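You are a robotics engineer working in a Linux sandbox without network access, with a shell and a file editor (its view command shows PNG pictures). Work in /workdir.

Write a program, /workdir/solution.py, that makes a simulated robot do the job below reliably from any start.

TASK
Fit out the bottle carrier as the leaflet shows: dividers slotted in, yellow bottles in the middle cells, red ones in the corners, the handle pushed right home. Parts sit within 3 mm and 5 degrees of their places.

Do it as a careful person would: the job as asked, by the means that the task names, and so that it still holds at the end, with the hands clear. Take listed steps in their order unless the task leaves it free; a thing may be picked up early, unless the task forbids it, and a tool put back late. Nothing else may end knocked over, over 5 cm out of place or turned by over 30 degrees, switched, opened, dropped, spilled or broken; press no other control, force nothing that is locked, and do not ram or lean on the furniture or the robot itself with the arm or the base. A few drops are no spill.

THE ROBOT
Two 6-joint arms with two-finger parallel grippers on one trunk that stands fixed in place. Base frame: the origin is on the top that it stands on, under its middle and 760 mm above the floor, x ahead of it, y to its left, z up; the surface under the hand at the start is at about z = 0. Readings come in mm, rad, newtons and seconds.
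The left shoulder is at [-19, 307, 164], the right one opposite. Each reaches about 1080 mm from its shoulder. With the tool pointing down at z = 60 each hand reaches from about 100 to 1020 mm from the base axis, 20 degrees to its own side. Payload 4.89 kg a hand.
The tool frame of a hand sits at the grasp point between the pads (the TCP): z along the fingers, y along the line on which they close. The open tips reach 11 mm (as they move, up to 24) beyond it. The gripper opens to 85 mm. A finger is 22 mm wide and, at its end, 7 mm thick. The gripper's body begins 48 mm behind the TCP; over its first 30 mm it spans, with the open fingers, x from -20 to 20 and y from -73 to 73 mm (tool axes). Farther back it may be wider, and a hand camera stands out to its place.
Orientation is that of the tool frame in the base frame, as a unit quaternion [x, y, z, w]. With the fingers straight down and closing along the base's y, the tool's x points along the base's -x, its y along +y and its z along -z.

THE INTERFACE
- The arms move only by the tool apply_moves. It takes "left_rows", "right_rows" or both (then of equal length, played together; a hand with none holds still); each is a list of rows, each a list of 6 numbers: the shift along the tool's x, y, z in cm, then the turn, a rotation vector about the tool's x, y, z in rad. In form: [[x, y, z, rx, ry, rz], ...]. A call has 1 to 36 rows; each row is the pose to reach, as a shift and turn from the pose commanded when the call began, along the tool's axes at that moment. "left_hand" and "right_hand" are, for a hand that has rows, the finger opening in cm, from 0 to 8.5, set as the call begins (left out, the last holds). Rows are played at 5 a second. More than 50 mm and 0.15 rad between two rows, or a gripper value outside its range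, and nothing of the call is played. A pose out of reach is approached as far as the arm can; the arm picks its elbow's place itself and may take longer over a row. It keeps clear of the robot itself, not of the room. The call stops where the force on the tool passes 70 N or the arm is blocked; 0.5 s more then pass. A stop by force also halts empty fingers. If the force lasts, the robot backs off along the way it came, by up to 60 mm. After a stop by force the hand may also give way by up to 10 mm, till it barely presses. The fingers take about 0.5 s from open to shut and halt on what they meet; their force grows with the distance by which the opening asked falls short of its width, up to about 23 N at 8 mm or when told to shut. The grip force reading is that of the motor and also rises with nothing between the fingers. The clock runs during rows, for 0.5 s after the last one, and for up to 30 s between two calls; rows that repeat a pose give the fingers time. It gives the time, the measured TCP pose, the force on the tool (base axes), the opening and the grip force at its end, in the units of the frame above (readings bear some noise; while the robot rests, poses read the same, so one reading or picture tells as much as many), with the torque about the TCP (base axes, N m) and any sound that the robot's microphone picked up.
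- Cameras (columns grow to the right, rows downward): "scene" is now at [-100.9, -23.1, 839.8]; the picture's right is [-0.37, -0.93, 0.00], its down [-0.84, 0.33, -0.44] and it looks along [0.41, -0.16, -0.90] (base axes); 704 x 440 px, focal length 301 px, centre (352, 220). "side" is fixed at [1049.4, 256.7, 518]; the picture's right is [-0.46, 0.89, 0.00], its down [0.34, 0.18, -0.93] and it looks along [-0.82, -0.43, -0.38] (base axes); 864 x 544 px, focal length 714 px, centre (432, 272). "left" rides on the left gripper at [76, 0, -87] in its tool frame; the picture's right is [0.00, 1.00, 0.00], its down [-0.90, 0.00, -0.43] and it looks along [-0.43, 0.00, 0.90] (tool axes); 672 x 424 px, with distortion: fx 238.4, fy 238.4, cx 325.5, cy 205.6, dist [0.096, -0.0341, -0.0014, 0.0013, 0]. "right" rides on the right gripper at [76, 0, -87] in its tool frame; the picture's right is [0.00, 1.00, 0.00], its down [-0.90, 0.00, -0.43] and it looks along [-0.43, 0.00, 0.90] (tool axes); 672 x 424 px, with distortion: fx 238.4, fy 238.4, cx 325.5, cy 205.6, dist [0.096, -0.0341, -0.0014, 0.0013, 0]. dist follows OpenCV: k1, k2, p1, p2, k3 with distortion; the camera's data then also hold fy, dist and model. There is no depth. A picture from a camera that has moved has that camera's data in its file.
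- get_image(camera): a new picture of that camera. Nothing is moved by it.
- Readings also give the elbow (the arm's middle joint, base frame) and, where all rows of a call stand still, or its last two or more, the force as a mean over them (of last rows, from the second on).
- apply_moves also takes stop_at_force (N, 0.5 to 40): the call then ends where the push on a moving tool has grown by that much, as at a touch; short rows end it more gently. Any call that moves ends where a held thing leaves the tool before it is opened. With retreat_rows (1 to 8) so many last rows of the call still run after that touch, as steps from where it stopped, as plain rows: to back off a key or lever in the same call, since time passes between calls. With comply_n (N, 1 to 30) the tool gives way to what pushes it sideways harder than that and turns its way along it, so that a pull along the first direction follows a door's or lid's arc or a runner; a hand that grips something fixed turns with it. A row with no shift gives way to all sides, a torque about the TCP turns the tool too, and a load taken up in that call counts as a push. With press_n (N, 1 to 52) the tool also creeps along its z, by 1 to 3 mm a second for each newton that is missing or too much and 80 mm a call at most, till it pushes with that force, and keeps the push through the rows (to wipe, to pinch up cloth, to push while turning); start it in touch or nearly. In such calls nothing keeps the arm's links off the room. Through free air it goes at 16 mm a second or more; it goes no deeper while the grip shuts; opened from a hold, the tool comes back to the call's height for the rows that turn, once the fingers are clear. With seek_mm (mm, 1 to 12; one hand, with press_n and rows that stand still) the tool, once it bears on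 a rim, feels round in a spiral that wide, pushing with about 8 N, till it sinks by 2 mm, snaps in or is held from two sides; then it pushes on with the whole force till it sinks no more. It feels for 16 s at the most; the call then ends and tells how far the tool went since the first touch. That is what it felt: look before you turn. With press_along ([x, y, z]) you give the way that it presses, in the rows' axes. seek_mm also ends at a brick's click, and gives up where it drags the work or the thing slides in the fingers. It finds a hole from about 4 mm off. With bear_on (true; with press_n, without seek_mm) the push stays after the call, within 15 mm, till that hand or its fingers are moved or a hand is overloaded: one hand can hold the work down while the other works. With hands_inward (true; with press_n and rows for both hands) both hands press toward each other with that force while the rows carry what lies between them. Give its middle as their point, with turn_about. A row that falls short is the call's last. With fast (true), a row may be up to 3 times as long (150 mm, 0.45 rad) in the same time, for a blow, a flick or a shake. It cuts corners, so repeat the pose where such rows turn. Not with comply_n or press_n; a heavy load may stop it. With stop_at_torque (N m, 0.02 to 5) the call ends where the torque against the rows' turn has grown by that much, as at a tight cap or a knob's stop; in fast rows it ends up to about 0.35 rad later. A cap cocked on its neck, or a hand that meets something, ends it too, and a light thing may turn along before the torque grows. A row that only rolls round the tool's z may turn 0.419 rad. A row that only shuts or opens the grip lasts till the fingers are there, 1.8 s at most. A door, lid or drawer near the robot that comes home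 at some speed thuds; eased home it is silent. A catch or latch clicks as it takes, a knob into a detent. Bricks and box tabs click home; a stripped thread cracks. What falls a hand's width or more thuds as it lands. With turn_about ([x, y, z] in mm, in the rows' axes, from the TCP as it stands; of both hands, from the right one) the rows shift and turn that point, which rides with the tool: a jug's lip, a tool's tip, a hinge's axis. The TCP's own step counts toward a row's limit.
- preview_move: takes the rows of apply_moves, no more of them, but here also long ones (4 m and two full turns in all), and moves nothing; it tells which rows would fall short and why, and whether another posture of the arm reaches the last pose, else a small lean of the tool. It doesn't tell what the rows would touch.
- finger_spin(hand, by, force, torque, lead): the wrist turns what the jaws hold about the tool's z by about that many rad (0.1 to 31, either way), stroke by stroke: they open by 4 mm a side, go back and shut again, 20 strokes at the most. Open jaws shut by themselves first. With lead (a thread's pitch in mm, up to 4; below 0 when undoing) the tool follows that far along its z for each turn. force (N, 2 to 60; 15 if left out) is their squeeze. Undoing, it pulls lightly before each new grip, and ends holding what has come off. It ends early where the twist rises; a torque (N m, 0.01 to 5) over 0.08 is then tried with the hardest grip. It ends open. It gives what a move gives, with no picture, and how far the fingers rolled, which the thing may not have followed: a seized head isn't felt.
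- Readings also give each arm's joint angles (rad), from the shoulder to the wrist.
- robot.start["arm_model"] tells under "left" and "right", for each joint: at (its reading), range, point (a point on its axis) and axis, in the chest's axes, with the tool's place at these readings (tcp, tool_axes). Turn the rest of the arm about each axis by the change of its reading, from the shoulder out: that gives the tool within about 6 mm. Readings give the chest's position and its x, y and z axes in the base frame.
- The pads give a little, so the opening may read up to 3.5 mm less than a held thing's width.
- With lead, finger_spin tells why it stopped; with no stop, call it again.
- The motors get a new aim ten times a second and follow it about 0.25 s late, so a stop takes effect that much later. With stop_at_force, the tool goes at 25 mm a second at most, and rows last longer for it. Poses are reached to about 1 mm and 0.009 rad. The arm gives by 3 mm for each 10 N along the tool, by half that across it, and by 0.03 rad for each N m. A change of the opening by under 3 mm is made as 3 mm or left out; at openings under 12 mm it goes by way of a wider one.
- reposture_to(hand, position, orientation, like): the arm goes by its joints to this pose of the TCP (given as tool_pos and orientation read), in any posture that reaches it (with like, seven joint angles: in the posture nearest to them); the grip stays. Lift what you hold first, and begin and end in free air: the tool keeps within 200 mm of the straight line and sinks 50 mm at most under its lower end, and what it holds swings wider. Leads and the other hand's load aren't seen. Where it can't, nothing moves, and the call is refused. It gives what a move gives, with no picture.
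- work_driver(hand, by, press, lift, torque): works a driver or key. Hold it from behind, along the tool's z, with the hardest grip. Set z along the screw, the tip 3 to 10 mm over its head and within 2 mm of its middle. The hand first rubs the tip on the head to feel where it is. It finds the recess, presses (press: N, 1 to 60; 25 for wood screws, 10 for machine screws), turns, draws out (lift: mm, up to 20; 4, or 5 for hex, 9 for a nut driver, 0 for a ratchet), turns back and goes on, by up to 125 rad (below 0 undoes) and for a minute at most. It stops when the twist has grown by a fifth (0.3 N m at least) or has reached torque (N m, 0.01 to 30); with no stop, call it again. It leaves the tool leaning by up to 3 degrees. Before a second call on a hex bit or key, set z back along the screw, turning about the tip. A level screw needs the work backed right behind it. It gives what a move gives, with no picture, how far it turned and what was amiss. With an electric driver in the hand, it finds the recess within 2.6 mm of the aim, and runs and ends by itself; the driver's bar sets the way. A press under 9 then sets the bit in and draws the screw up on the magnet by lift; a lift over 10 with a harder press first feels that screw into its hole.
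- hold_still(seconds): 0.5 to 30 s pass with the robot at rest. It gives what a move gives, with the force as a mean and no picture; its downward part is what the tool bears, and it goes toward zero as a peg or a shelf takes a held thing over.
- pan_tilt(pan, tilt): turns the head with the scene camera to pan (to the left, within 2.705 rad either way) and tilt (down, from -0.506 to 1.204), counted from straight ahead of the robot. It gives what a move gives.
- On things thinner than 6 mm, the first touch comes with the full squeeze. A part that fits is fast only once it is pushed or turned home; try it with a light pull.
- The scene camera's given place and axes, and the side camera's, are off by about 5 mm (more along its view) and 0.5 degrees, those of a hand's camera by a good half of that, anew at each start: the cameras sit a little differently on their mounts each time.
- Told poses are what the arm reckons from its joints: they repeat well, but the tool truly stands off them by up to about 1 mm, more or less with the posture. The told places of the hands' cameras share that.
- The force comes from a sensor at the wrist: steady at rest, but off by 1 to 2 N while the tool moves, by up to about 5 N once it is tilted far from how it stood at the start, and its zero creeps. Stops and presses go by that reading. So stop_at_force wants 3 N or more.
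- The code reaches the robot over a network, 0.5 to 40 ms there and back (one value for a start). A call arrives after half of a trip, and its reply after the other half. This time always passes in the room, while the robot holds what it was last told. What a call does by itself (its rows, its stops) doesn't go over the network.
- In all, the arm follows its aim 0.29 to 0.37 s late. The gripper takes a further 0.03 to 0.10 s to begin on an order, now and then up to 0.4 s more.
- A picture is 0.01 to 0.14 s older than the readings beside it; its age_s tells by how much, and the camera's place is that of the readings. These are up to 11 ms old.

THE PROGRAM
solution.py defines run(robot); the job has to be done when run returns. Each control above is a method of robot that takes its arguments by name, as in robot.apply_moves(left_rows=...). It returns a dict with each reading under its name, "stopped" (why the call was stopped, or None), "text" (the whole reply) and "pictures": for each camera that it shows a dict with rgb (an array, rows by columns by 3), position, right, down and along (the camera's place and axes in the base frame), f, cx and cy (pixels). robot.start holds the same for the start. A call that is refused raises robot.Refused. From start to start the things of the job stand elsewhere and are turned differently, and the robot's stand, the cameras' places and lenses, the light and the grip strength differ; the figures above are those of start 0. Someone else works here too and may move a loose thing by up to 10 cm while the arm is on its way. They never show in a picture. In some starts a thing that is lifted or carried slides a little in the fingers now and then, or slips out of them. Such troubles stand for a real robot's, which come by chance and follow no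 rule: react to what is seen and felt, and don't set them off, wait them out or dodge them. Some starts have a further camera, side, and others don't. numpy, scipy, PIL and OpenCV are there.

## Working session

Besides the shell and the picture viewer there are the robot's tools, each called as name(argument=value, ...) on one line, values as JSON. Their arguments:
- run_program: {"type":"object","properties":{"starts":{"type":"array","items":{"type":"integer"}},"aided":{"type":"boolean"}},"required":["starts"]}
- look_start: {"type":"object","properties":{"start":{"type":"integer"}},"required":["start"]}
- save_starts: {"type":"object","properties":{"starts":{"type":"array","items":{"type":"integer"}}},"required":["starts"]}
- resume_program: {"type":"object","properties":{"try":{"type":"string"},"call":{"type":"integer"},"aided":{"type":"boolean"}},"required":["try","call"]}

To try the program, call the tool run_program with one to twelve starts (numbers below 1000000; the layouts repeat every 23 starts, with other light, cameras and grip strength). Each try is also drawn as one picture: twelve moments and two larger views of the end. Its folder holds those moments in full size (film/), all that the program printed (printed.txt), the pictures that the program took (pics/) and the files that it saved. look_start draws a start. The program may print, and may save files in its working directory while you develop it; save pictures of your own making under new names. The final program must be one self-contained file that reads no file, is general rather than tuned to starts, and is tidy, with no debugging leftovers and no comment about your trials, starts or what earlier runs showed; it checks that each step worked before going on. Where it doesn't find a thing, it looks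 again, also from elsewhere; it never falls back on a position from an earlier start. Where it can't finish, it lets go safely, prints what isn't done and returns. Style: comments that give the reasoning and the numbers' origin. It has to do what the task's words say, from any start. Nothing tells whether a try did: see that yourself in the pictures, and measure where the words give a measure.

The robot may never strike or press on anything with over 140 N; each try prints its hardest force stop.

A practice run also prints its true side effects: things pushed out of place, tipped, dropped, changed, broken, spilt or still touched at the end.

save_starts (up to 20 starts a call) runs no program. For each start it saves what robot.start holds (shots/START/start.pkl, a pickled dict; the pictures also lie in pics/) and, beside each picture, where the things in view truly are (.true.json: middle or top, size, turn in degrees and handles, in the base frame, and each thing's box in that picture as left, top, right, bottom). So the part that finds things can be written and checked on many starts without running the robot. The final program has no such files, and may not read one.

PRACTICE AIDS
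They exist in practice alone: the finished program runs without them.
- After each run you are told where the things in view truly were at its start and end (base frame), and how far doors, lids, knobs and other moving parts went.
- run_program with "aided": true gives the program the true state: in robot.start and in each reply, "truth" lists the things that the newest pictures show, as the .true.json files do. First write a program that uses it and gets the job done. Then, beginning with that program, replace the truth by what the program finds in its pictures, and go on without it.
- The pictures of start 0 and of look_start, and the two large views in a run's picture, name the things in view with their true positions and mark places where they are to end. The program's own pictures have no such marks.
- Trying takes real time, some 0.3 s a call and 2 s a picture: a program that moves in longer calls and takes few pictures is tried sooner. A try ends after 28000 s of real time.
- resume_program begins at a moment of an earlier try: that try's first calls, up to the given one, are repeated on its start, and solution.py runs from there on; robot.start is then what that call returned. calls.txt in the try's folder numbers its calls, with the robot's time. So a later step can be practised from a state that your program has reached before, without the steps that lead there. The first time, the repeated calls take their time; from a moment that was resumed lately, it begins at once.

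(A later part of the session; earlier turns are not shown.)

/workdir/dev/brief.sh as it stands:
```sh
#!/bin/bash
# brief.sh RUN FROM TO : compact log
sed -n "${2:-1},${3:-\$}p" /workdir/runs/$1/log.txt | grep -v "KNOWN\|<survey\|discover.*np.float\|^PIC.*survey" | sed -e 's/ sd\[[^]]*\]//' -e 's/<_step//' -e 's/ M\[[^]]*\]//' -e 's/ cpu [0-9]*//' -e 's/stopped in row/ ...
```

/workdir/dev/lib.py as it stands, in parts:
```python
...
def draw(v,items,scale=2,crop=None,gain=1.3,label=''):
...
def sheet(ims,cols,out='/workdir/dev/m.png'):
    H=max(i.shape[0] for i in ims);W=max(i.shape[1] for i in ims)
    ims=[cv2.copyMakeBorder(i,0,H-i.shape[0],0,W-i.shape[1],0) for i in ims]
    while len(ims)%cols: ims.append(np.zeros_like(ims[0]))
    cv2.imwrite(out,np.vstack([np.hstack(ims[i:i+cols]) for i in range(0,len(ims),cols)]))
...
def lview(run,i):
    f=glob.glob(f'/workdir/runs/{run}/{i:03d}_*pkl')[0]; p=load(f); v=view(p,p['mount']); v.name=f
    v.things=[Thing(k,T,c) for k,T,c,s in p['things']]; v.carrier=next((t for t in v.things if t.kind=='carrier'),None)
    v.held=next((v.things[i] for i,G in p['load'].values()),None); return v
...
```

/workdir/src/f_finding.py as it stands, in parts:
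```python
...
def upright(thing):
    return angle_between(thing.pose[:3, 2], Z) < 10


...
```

```bash
cd /workdir/dev && W=200 ./brief.sh 027_start6 | grep -v "fit bottle\|f bottle\|f handle\|discover" | head -150
```

```text
   f carrier s0.84 n483 [-11.4,-1.3,0.1,0.1]  fit
  r t280.2 n15 f p[400.0,-286.6,730.4] F[3.4,-1.1,0.2] w85.3 travel<park<travel 
   f carrier s0.84 n483 [-11.4,-1.3,0.1,0.1] ERR[-1.0,11.3,0.7] tilt 0/0.0 dyaw -0.6 fit
=== STEP ('short',None) [-33.0,0.0,8.0]
CHOSE short [410.0,-142.0,5.0] -inf None
CHOSE short [410.0,-142.0,5.0] 5.0 ('right',[0.0,-24.0,46.0],'lean',0.0)
  l t303.1 n15 f p[399.7,287.0,729.8] F[1.0,2.6,-1.6] w14.8 travel<park<travel 
  r t309.0 n26 f p[409.8,-141.2,268.3] F[0.6,0.0,-0.5] w45.2 travel<reach<drag 
PIC 006_review right review<reach<drag
   f carrier s0.79 n257 [-0.6,-0.3,0.1,0.2] ERR[-0.1,0.5,0.6] tilt 0/0.0 dyaw -0.4 fit
   f carrier s0.79 n259 [-0.9,-0.4,0.0,0.2] ERR[-0.2,0.8,0.6] tilt 0/0.0 dyaw -0.4 fit
   f short s0.70 n155 [0.1,0.2,-0.7,-0.4] ERR[-0.3,-0.8,1.3] tilt 90/90.0 dyaw -0.8 fit
   f short s0.72 n155 [0.2,0.3,-1.0,-0.4] ERR[-0.2,-0.5,1.3] tilt 90/90.0 dyaw -0.8 fit
   f short s0.69 n156 [0.3,1.7,-0.9,-0.3,-0.5,0.1] ERR[-0.4,-0.6,-0.1] tilt 90/90.3 dyaw -0.8 fit
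  r t318.3 n11 f8.0 p[409.9,-140.2,84.1] F[0.0,-0.1,-0.2] w45.2 reach<drag<stand_up 
PIC 007_review right review<reach<drag
   f carrier s0.81 n33 [-0.0,-0.1,0.2,-0.2] ERR[-0.2,0.5,0.8] tilt 0/0.0 dyaw -0.6 fit
   f carrier s0.88 n32 [-0.0,-0.4,-0.1,-0.1] ERR[-0.5,0.5,0.6] tilt 0/0.0 dyaw -0.5 fit
   f short s0.64 n136 [0.2,0.8,-0.6,-0.1] ERR[-0.3,-0.1,0.5] tilt 90/90.0 dyaw -0.7 fit
   f short s0.66 n136 [0.2,0.8,-0.7,-0.0] ERR[-0.3,-0.0,0.5] tilt 90/90.0 dyaw -0.8 fit
   f short s0.70 n136 [0.4,1.2,-0.8,0.8,-0.2,0.1] ERR[-0.5,0.1,0.1] tilt 90/89.2 dyaw -0.6 fit
  r t322.3 n8 f8.0 p[410.1,-139.8,32.3] F[0.2,0.7,0.3] w45.2 reach<drag<stand_up 
  r t323.8 n6 f5 p[410.2,-140.1,27.6] F[0.5,-0.6,0.8] w45.2 reach<drag<stand_up row 5: TOUCH
  r t326.5 n10 f p[390.9,-117.4,27.6] F[1.4,-0.7,2.8] w45.2 drag<stand_up<pick 
  r t334.1 n34 f p[389.6,-117.3,27.5] F[-0.2,0.4,7.0] w45.5 drag<stand_up<pick 
  r t341.4 n33 f p[388.9,-117.7,27.4] F[0.4,0.2,7.2] w45.2 drag<stand_up<pick 
  r t348.7 n33 f p[389.2,-118.2,27.3] F[-1.5,-0.1,10.9] w45.5 drag<stand_up<pick 
  r t352.0 n13 f p[388.9,-118.6,265.8] F[0.3,-0.4,0.0] w45.2 rise<drag<stand_up 
CHOSE short [389.0,-118.0,3.0] 4.6 ('right',[-6.0,-21.0,65.0],'lean',45.0)
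  r t358.9 n28 f p[408.6,-122.5,266.9] F[-2.5,0.8,-1.5] w60.1 travel<reach<take 
PIC 008_review right review<reach<take
   f carrier s0.73 n345 [-1.1,0.1,-0.5,-0.1] ERR[-0.0,1.6,0.2] tilt 0/0.0 dyaw -0.5 fit
   f carrier s0.72 n344 [-1.3,0.1,-0.5,-0.0] ERR[-0.0,1.8,0.2] tilt 0/0.0 dyaw -0.4 fit
   f short s0.06 n132 [0.1,0.0,-0.0,0.1] ERR[-1.0,-1.1,0.2] tilt 90/89.9 dyaw 75.6 fit
   f short s0.08 n132 [-5.4,0.0,3.3,1.1] ERR[4.5,2.1,0.2] tilt 90/89.9 dyaw 74.6 fit
   f short s0.09 n132 [-5.2,0.3,3.5,0.6,1.4,1.1] ERR[4.6,1.7,-0.1] tilt 90/89.3 dyaw 74.2 fit
>>> The short divider: things have been moved. Looking again.
  r t367.8 n19 f p[400.2,-286.4,729.7] F[3.5,-1.6,0.8] w60.1 travel<park<look_down 
   f carrier s0.84 n485 [-9.6,-0.9,0.1,-0.1]  fit
  r t378.4 n15 f p[400.6,-286.1,730.0] F[2.9,-2.0,0.4] w60.1 travel<park<travel 
   f carrier s0.84 n485 [-9.6,-0.9,0.1,-0.1] ERR[-0.9,11.2,0.3] tilt 0/0.0 dyaw -0.6 fit
CHOSE short [390.0,-119.0,4.0] 2.2 ('right',[-0.0,-22.0,65.0],'lean',30.0)
  l t400.3 n15 f p[400.2,286.3,729.6] F[0.9,2.3,-1.2] w14.8 travel<park<travel 
  r t404.3 n16 f p[385.5,-137.7,268.5] F[-1.7,0.3,-0.5] w60.1 travel<reach<take 
PIC 014_review right review<reach<take
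   f carrier s0.72 n466 [0.8,-0.2,-0.0,0.1] ERR[-0.3,0.8,0.1] tilt 0/0.0 dyaw -0.4 fit
   f carrier s0.73 n466 [0.9,-0.2,-0.1,0.0] ERR[-0.3,0.7,0.1] tilt 0/0.0 dyaw -0.4 fit
   f short s0.75 n135 [-0.2,0.0,-0.2,-0.0] ERR[0.4,-1.5,0.8] tilt 90/90.0 dyaw -0.1 fit
   f short s0.75 n135 [-0.3,0.0,-0.3,-0.0] ERR[0.5,-1.4,0.8] tilt 90/90.0 dyaw -0.1 fit
   f short s0.74 n158 [-0.2,0.2,-0.3,1.4,-0.0,0.8] ERR[0.5,-1.3,0.6] tilt 90/88.6 dyaw -0.1 fit
  r t413.6 n11 f8.0 p[385.9,-136.7,80.9] F[-2.1,0.2,-0.1] w60.1 reach<take<turn_over 
PIC 015_review right review<reach<take
   f carrier s0.76 n214 [0.1,0.0,0.7,-0.0] ERR[-0.2,0.6,0.8] tilt 0/0.0 dyaw -0.4 fit
   f carrier s0.77 n214 [0.2,0.0,0.7,-0.0] ERR[-0.2,0.6,0.8] tilt 0/0.0 dyaw -0.4 fit
   f short s0.73 n97 [-0.1,-0.1,-0.5,-0.2] ERR[0.6,-1.1,0.9] tilt 90/90.0 dyaw 0.2 fit
   f short s0.73 n97 [-0.1,-0.1,-0.5,-0.3] ERR[0.7,-1.0,0.9] tilt 90/90.0 dyaw 0.2 fit
   f short s0.73 n97 [-0.0,-0.1,-0.5,0.2,-0.3,0.2] ERR[0.6,-1.0,0.9] tilt 90/89.8 dyaw 0.2 fit
  r t417.4 n8 f8.0 p[385.9,-136.6,29.6] F[-2.2,0.0,-0.3] w60.1 reach<take<turn_over 
  r t419.1 n6 f5 p[386.7,-136.6,24.7] F[-1.9,0.3,-0.3] w60.1 reach<take<turn_over row 6: TOUCH
  r t420.8 n4 f p[386.9,-136.3,25.9] F[-0.7,0.3,2.5] w54.1 grip<shut<take 
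  r t423.0 n7 f p[386.3,-136.4,64.6] F[-2.0,-0.4,-1.1] w54.1 take<turn_over<stand_up 
  r t437.6 n31 f20.0 p[379.3,-149.2,299.9] F[-2.7,1.7,-1.6] w54.1 travel<carry<set_down 
  r t446.4 n10 f20.0 p[379.5,-149.8,102.5] F[-2.2,1.7,-1.2] w54.1 travel<carry<set_down 
PIC 016_set_down right set_down<turn_over<stand_up
   f short s0.55 n86 [1.4,-0.4,0.0,0.0,0.4,0.0] ERR[0.7,1.7,0.6] tilt 89/89.8 dyaw -61.6 measure_load
   f short s0.56 n86 [1.4,-0.7,1.7,0.1,-0.5,0.0] ERR[-0.0,0.4,0.1] tilt 89/89.8 dyaw 67.3 measure_load
   f short s0.58 n86 [1.4,-0.6,1.8,0.1,-0.7,0.0] ERR[-0.0,0.4,0.0] tilt 89/89.8 dyaw 75.4 measure_load
  r t448.7 n7 f8.0 p[379.2,-150.0,88.8] F[-2.3,1.5,-1.7] w54.1 set_down<turn_over<stand_up 
PIC 017_set_down right set_down<turn_over<stand_up
   f short s0.63 n84 [0.2,-0.1,-0.1,0.1,0.1,-0.1] ERR[0.4,1.7,-0.0] tilt 89/89.9 dyaw -75.1 measure_load
   f short s0.64 n89 [-0.1,-0.4,1.4,0.1,-0.1,-0.1] ERR[-0.4,0.4,-0.5] tilt 89/89.8 dyaw 1.3 measure_load
  r t451.4 n7 f8.0 p[379.2,-150.2,64.5] F[-2.3,1.8,-1.1] w54.1 set_down<turn_over<stand_up row 7: TOUCH
  r t453.2 n4 f p[379.1,-150.2,64.6] F[-2.4,1.8,-0.7] w79.3 grip<release<set_down 
  r t455.4 n7 f p[397.2,-101.3,93.8] F[-2.9,1.4,-1.3] w79.3 set_down<turn_over<stand_up 
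  r t458.2 n10 f p[397.6,-100.8,268.2] F[-2.8,1.6,-1.5] w79.3 rise<set_down<turn_over 
CHOSE short [389.0,-177.0,63.0] 11.4 ('right',[-54.0,0.0,84.0],'lean',33.0)
  r t462.6 n17 f p[353.4,-163.1,268.1] F[2.2,-0.4,0.6] w34.8 travel<reach<take 
PIC 018_review right review<reach<take
   f carrier s0.00 n11 [0.0,0.0,0.0,0.0] sd0.0 ERR[-0.2,0.6,0.8] tilt 0/0.0 dyaw -0.4 fit
   f carrier s0.00 n11 [0.0,0.0,0.0,0.0] sd0.0 ERR[-0.2,0.6,0.8] tilt 0/0.0 dyaw -0.4 fit
   f short s0.14 n52 [-0.1,-0.0,-0.3,-0.2] ERR[-24.6,-46.7,60.0] tilt 90/90.0 dyaw 3.8 fit
   f short s0.11 n59 [-0.0,-0.4,-0.7,-0.0] ERR[-24.1,-46.4,59.9] tilt 90/90.0 dyaw 3.8 fit
>>> The short divider: things have been moved. Looking again.
  r t470.0 n11 f p[400.8,-285.5,730.5] F[2.7,-1.3,1.3] w34.8 travel<park<look_down 
   f carrier s0.85 n485 [-10.7,-0.9,0.1,-0.1]  fit
  r t480.7 n15 f p[399.4,-286.4,730.0] F[3.3,-1.6,1.4] w34.8 travel<park<travel 
   f carrier s0.85 n485 [-10.7,-0.9,0.1,-0.1] ERR[-1.1,11.3,0.9] tilt 0/0.0 dyaw -0.6 fit
CHOSE short [415.0,-130.0,3.0] 4.6 ('right',[6.0,-21.0,65.0],'lean',45.0)
  l t503.2 n15 f p[400.6,284.5,730.3] F[1.2,2.5,-1.3] w14.8 travel<park<travel 
  r t507.8 n19 f p[401.1,-114.8,269.0] F[-1.7,1.2,-0.4] w60.1 travel<reach<take 
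PIC 024_review right review<reach<take
   f carrier s0.71 n336 [-0.9,0.3,-0.7,0.0] ERR[0.1,1.5,0.2] tilt 0/0.0 dyaw -0.4 fit
   f carrier s0.71 n336 [-1.0,0.4,-0.7,0.0] ERR[0.1,1.6,0.2] tilt 0/0.0 dyaw -0.4 fit
   f short s0.75 n132 [-0.1,-0.1,0.0,-0.2] ERR[1.1,-0.0,0.1] tilt 90/90.0 dyaw 0.3 fit
   f short s0.75 n132 [-0.1,-0.1,-0.0,-0.2] ERR[1.1,-0.1,0.1] tilt 90/90.0 dyaw 0.3 fit
   f short s0.76 n132 [-0.2,-0.5,0.0,-0.0,-0.2,-0.0] ERR[1.1,-0.1,0.5] tilt 90/90.0 dyaw 0.3 fit
  r t517.1 n11 f8.0 p[401.6,-115.5,79.8] F[-2.5,1.5,-0.4] w60.1 reach<take<turn_over 
PIC 025_review right review<reach<take
   f carrier s0.77 n205 [-0.3,-0.4,0.6,-0.0] ERR[-0.2,1.9,0.8] tilt 0/0.0 dyaw -0.4 fit
   f carrier s0.77 n205 [-0.4,-0.4,0.6,-0.0] ERR[-0.3,1.9,0.8] tilt 0/0.0 dyaw -0.4 fit
   f short s0.76 n99 [0.2,-0.4,0.7,0.2] ERR[0.6,0.4,0.6] tilt 90/90.0 dyaw 0.1 fit
   f short s0.76 n99 [0.2,-0.4,0.7,0.1] ERR[0.6,0.4,0.6] tilt 90/90.0 dyaw 0.1 fit
   f short s0.74 n94 [0.0,-0.8,0.6,0.5,0.1,-0.6] ERR[0.6,0.3,1.0] tilt 90/89.5 dyaw 0.1 fit
  r t521.0 n8 f8.0 p[400.9,-114.4,29.3] F[-2.7,1.2,-1.2] w60.1 reach<take<turn_over 
  r t522.5 n6 f5 p[400.7,-114.7,24.9] F[-2.4,1.5,-0.8] w60.1 reach<take<turn_over row 5: TOUCH
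  r t524.2 n4 f p[400.7,-114.6,25.2] F[-2.4,1.4,-0.6] w54.1 grip<shut<take 
  r t526.4 n7 f p[400.7,-114.9,65.0] F[-2.3,0.9,-1.8] w54.1 take<turn_over<stand_up 
  r t528.6 n36 f20.0 p[400.8,-114.8,103.0] F[-2.3,1.8,-1.2] w43.2 travel<carry<set_down row 3: the held thing left the tool; the commanded pose is now the measured one
>>> The short divider: it slipped from the fingers. Looking again.
  r t530.4 n4 f p[400.8,-114.9,103.1] F[-2.3,1.8,-1.2] w58.0 grip<let_go 
  r t533.1 n10 f p[400.6,-114.7,268.2] F[-2.0,1.3,-1.7] w58.0 rise<let_go 
  r t539.8 n19 f p[399.2,-285.8,730.1] F[3.1,-1.8,0.6] w58.0 travel<park<look_down 
   f carrier s0.86 n485 [-9.5,-0.9,0.1,-0.1]  fit
  r t550.4 n15 f p[400.1,-285.8,730.0] F[2.9,-1.7,0.6] w58.0 travel<park<travel 
   f carrier s0.86 n485 [-9.5,-0.9,0.1,-0.1] ERR[-1.1,11.4,0.9] tilt 0/0.0 dyaw -0.6 fit
CHOSE short [420.0,-133.0,3.0] 4.6 ('right',[6.0,-21.0,65.0],'lean',45.0)
  l t573.3 n15 f p[400.9,285.1,729.9] F[1.3,2.6,-1.0] w14.8 travel<park<travel 
  r t577.9 n19 f p[406.3,-119.6,267.6] F[-2.8,1.2,-0.8] w61.1 travel<reach<take 
PIC 031_review right review<reach<take
   f carrier s0.72 n330 [0.3,0.3,-0.7,0.0] ERR[0.1,1.6,0.1] tilt 0/0.0 dyaw -0.4 fit
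   f carrier s0.71 n330 [0.3,0.4,-0.7,-0.0] ERR[0.1,1.6,0.1] tilt 0/0.0 dyaw -0.4 fit
   f short s0.75 n132 [-0.3,-0.1,-0.2,-0.4] ERR[0.5,-0.3,0.1] tilt 90/90.0 dyaw 0.1 fit
   f short s0.75 n132 [-0.4,-0.1,-0.3,-0.5] ERR[0.6,-0.4,0.1] tilt 90/90.0 dyaw 0.2 fit
   f short s0.76 n132 [-0.3,-0.5,-0.2,-0.3,-0.5,0.2] ERR[0.5,-0.3,0.5] tilt 90/90.3 dyaw 0.1 fit
  r t587.3 n11 f8.0 p[406.9,-119.8,79.2] F[-2.7,1.0,-1.1] w61.1 reach<take<turn_over 
PIC 032_review right review<reach<take
   f carrier s0.76 n194 [-0.6,-0.4,0.7,-0.0] ERR[-0.3,2.2,0.7] tilt 0/0.0 dyaw -0.5 fit
   f carrier s0.76 n194 [-0.7,-0.4,0.6,-0.0] ERR[-0.4,2.3,0.7] tilt 0/0.0 dyaw -0.5 fit
   f short s0.74 n100 [0.6,-0.4,0.8,-0.0] ERR[0.1,0.6,0.5] tilt 90/90.0 dyaw 0.1 fit
   f short s0.73 n100 [0.6,-0.3,0.9,-0.1] ERR[0.0,0.7,0.4] tilt 90/90.0 dyaw 0.2 fit
   f short s0.75 n94 [0.5,-0.7,0.8,0.6,-0.1,-0.6] ERR[0.1,0.5,0.8] tilt 90/89.4 dyaw 0.2 fit
  r t591.2 n8 f8.0 p[406.1,-118.7,28.7] F[-2.6,1.3,-0.5] w61.1 reach<take<turn_over 
  r t592.7 n6 f5 p[405.9,-118.7,24.9] F[-2.5,1.4,-0.1] w61.1 reach<take<turn_over row 5: TOUCH
  r t594.4 n4 f p[406.0,-118.5,25.2] F[-2.6,1.7,-0.5] w54.1 grip<shut<take 
  r t596.5 n7 f p[406.0,-118.7,65.6] F[-2.4,1.3,-1.4] w54.1 take<turn_over<stand_up 
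  r t617.9 n36 f20.0 p[379.1,-82.3,108.3] F[-0.2,-1.8,-0.9] w54.1 travel<carry<set_down 
PIC 033_set_down right set_down<turn_over<stand_up
   f short s0.71 n75 [0.5,0.4,0.7,-0.0,0.6,-0.1] ERR[-0.6,-0.8,-0.8] tilt 91/90.4 dyaw -51.9 measure_load
   f short s0.71 n75 [0.5,0.4,0.7,-0.0,0.5,-0.1] ERR[-0.6,-0.9,-0.9] tilt 91/90.4 dyaw -45.0 measure_load
  r t620.3 n7 f8.0 p[380.0,-82.9,94.4] F[-0.6,-1.7,-0.4] w54.1 set_down<turn_over<stand_up 
PIC 034_set_down right set_down<turn_over<stand_up
   f short s0.76 n75 [0.1,-0.0,0.0,0.1,-0.2,-0.1] ERR[0.2,-1.4,-0.6] tilt 91/90.2 dyaw -31.0 measure_load
   f short s0.76 n75 [0.2,-0.0,0.0,0.1,-0.3,-0.1] ERR[0.2,-1.5,-0.6] tilt 91/90.2 dyaw 9.0 measure_load
  r t623.1 n7 f8.0 p[380.9,-82.5,68.1] F[-0.6,-1.5,-0.3] w54.1 set_down<turn_over<stand_up row 7: TOUCH
  r t624.9 n4 f p[380.7,-82.5,69.6] F[-0.4,-2.0,0.0] w79.3 grip<release<set_down 
  r t627.0 n7 f p[394.7,-123.0,111.1] F[-0.9,-1.4,-0.2] w79.3 set_down<turn_over<stand_up 
  r t629.7 n10 f p[395.3,-123.5,268.4] F[-0.1,-2.2,0.4] w79.3 rise<set_down<turn_over 
CHOSE short [391.0,-56.0,61.0] 11.3 ('left',[54.0,0.0,84.0],'lean',33.0)
  r t635.1 n20 f p[401.5,-288.3,729.2] F[3.1,-1.9,0.6] w79.3 travel<park<travel 
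  l t639.2 n17 f p[355.2,-69.2,267.2] F[1.4,1.1,-0.4] w34.8 travel<reach<take 
```

View /workdir/runs/027_start6/film.png

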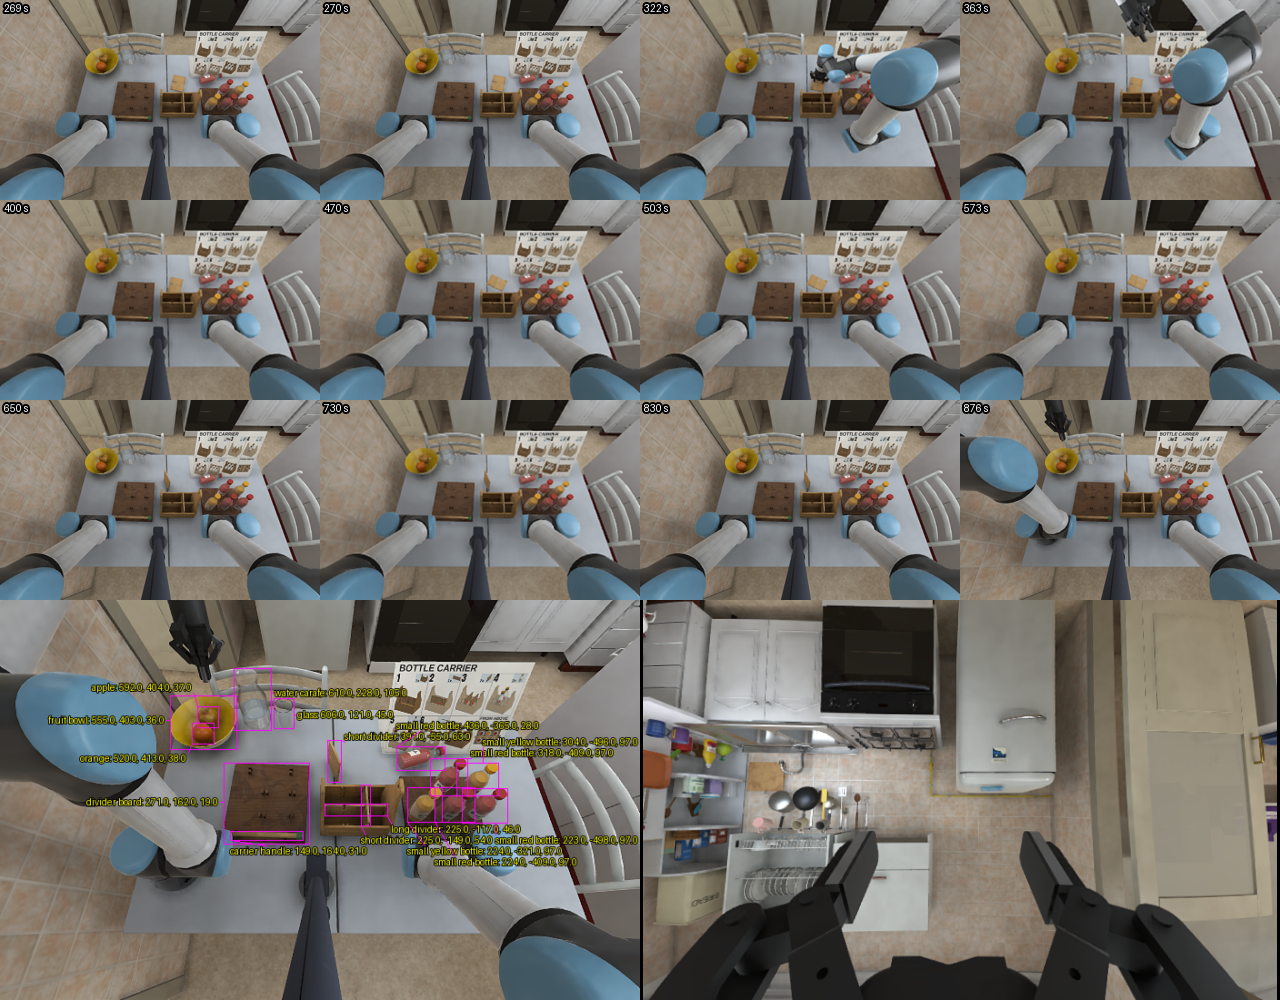

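```bash
cd /workdir/dev && W=200 ./brief.sh 027_start6 | grep -v "f bottle\|f handle" | sed -n '/t639.2/,$p' | head -30; sed -n 30,80p lib.py; ls ../runs/027_start6/*.pkl | sed -n 16,20p;  ls ../runs/027_start6/*.pkl | sed -n 33,37p
```

```text
  l t639.2 n17 f p[355.2,-69.2,267.2] F[1.4,1.1,-0.4] w34.8 travel<reach<take 
PIC 035_review left review<reach<take
   f carrier s0.00 n0 [0.0,0.0,0.0,0.0] sd0.0 ERR[-0.3,2.2,0.7] tilt 0/0.0 dyaw -0.5 fit
   f carrier s0.00 n0 [0.0,0.0,0.0,0.0] sd0.0 ERR[-0.3,2.2,0.7] tilt 0/0.0 dyaw -0.5 fit
   f short s0.50 n53 [0.1,0.9,-0.2,-0.6] ERR[-0.1,-0.1,-1.9] tilt 90/90.2 dyaw -80.0 fit
   f short s0.54 n53 [-0.0,1.3,-0.3,-0.5] ERR[-0.0,0.3,-1.9] tilt 90/90.2 dyaw -80.0 fit
      discover short 1 None
      discover short 1 None
      discover fallen short 1 None
      discover fallen short 1 None
>>> The short divider: it is not where it was. Looking again.
  l t648.9 n15 f p[400.2,285.2,730.7] F[1.2,2.8,-1.2] w34.8 travel<park<look_down 
   f carrier s0.84 n485 [-9.1,-0.8,0.1,-0.1]  fit
  r t659.6 n15 f p[399.8,-287.5,729.8] F[2.9,-1.5,0.7] w79.3 travel<park<travel 
   f carrier s0.84 n485 [-9.1,-0.8,0.1,-0.1] ERR[-1.0,11.3,0.8] tilt 0/0.0 dyaw -0.6 fit
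      discover bottle 5 None
      discover short 5 None
      discover bottle 5 None
      discover short 5 None
      discover fallen short 5 None
      discover fallen short 5 None
      discover bottle 9 None
      discover short 9 None
      discover bottle 9 None
      discover short 9 None
      discover fallen short 9 None
      discover fallen short 9 None
  l t730.4 n15 f p[399.7,286.2,729.6] F[1.0,2.5,-1.3] w34.8 travel<park<travel 
      discover bottle 13 None
      discover short 13 None
        e=Edges(v,th,others)
        if not len(e.at): continue
        o,w=e.nearest(1.2)
        for a,oo,ww in zip(e.at,o,w):
            c=(0,255,0) if abs(oo)<.8 and ww>.4 else (0,0,255) if ww>.4 else (255,128,0)
            cv2.circle(im,tuple(np.rint(((a+.5)*scale-.5)*16).astype(int)),16,c,-1,cv2.LINE_AA,4)
    if crop: im=im[int(crop[1]*scale):int(crop[3]*scale),int(crop[0]*scale):int(crop[2]*scale)].copy()
    cv2.putText(im,label or os.path.basename(v.name),(8,22),0,.6,(0,255,255),2); return im
def sheet(ims,cols,out='/workdir/dev/m.png'):
    H=max(i.shape[0] for i in ims);W=max(i.shape[1] for i in ims)
    ims=[cv2.copyMakeBorder(i,0,H-i.shape[0],0,W-i.shape[1],0) for i in ims]
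    while len(ims)%cols: ims.append(np.zeros_like(ims[0]))
    cv2.imwrite(out,np.vstack([np.hstack(ims[i:i+cols]) for i in range(0,len(ims),cols)]))
np.set_printoptions(precision=2,suppress=True,linewidth=170)
@lru_cache(None)
def cal(run):
    out={}
    for h,tag in(('right','r'),('left','l')):
        V=[view(f) for f in sorted(glob.glob(f'/workdir/runs/{run}/*cal{tag}.pkl'))]
        oth=[t for t in true_things(V[0].p['truth']) if t.kind!='carrier']
        y={'0':-117,'2':-117,'7':-117,'8':-17}[run.split('start')[1]]
        out[h],out['C']=calibrate(V,Thing('carrier',pose((228,y-4,0))@turn(Z,-88)),oth)
    out['scene']=np.eye(4); return out
def cview(run,i):
    f=glob.glob(f'/workdir/runs/{run}/{i:03d}_*pkl')[0] if isinstance(i,int) else i; p=load(f); v=view(p,cal(run)[p['camera']]); v.name=f; return v
def lview(run,i):
    f=glob.glob(f'/workdir/runs/{run}/{i:03d}_*pkl')[0]; p=load(f); v=view(p,p['mount']); v.name=f
    v.things=[Thing(k,T,c) for k,T,c,s in p['things']]; v.carrier=next((t for t in v.things if t.kind=='carrier'),None)
    v.held=next((v.things[i] for i,G in p['load'].values()),None); return v
def raw(v,scale=2,crop=None,gain=1.3): return draw(v,[],scale,crop,gain)
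../runs/027_start6/016_set_down.pkl
../runs/027_start6/017_set_down.pkl
../runs/027_start6/018_review.pkl
../runs/027_start6/019_look_down.pkl
../runs/027_start6/020_survey.pkl
../runs/027_start6/033_set_down.pkl
../runs/027_start6/034_set_down.pkl
../runs/027_start6/035_review.pkl
../runs/027_start6/036_look_down.pkl
../runs/027_start6/037_survey.pkl
```

```bash
cd /workdir/dev && python - <<'EOF'
from lib import *
ims=[]
for i in (17,34,35,18):
    v=lview('027_start6',i); p=[t for t in v.things if t.kind=='short'][-1] if v.held is None else v.held
    ps=[t for t in v.things if t.kind=='short' and not upright(t)]
    ims.append(draw(v,[(ps[0],[t for t in v.things if t is not ps[0]])],1.3))
sheet(ims,2)
EOF
```

```text
(no output)
```

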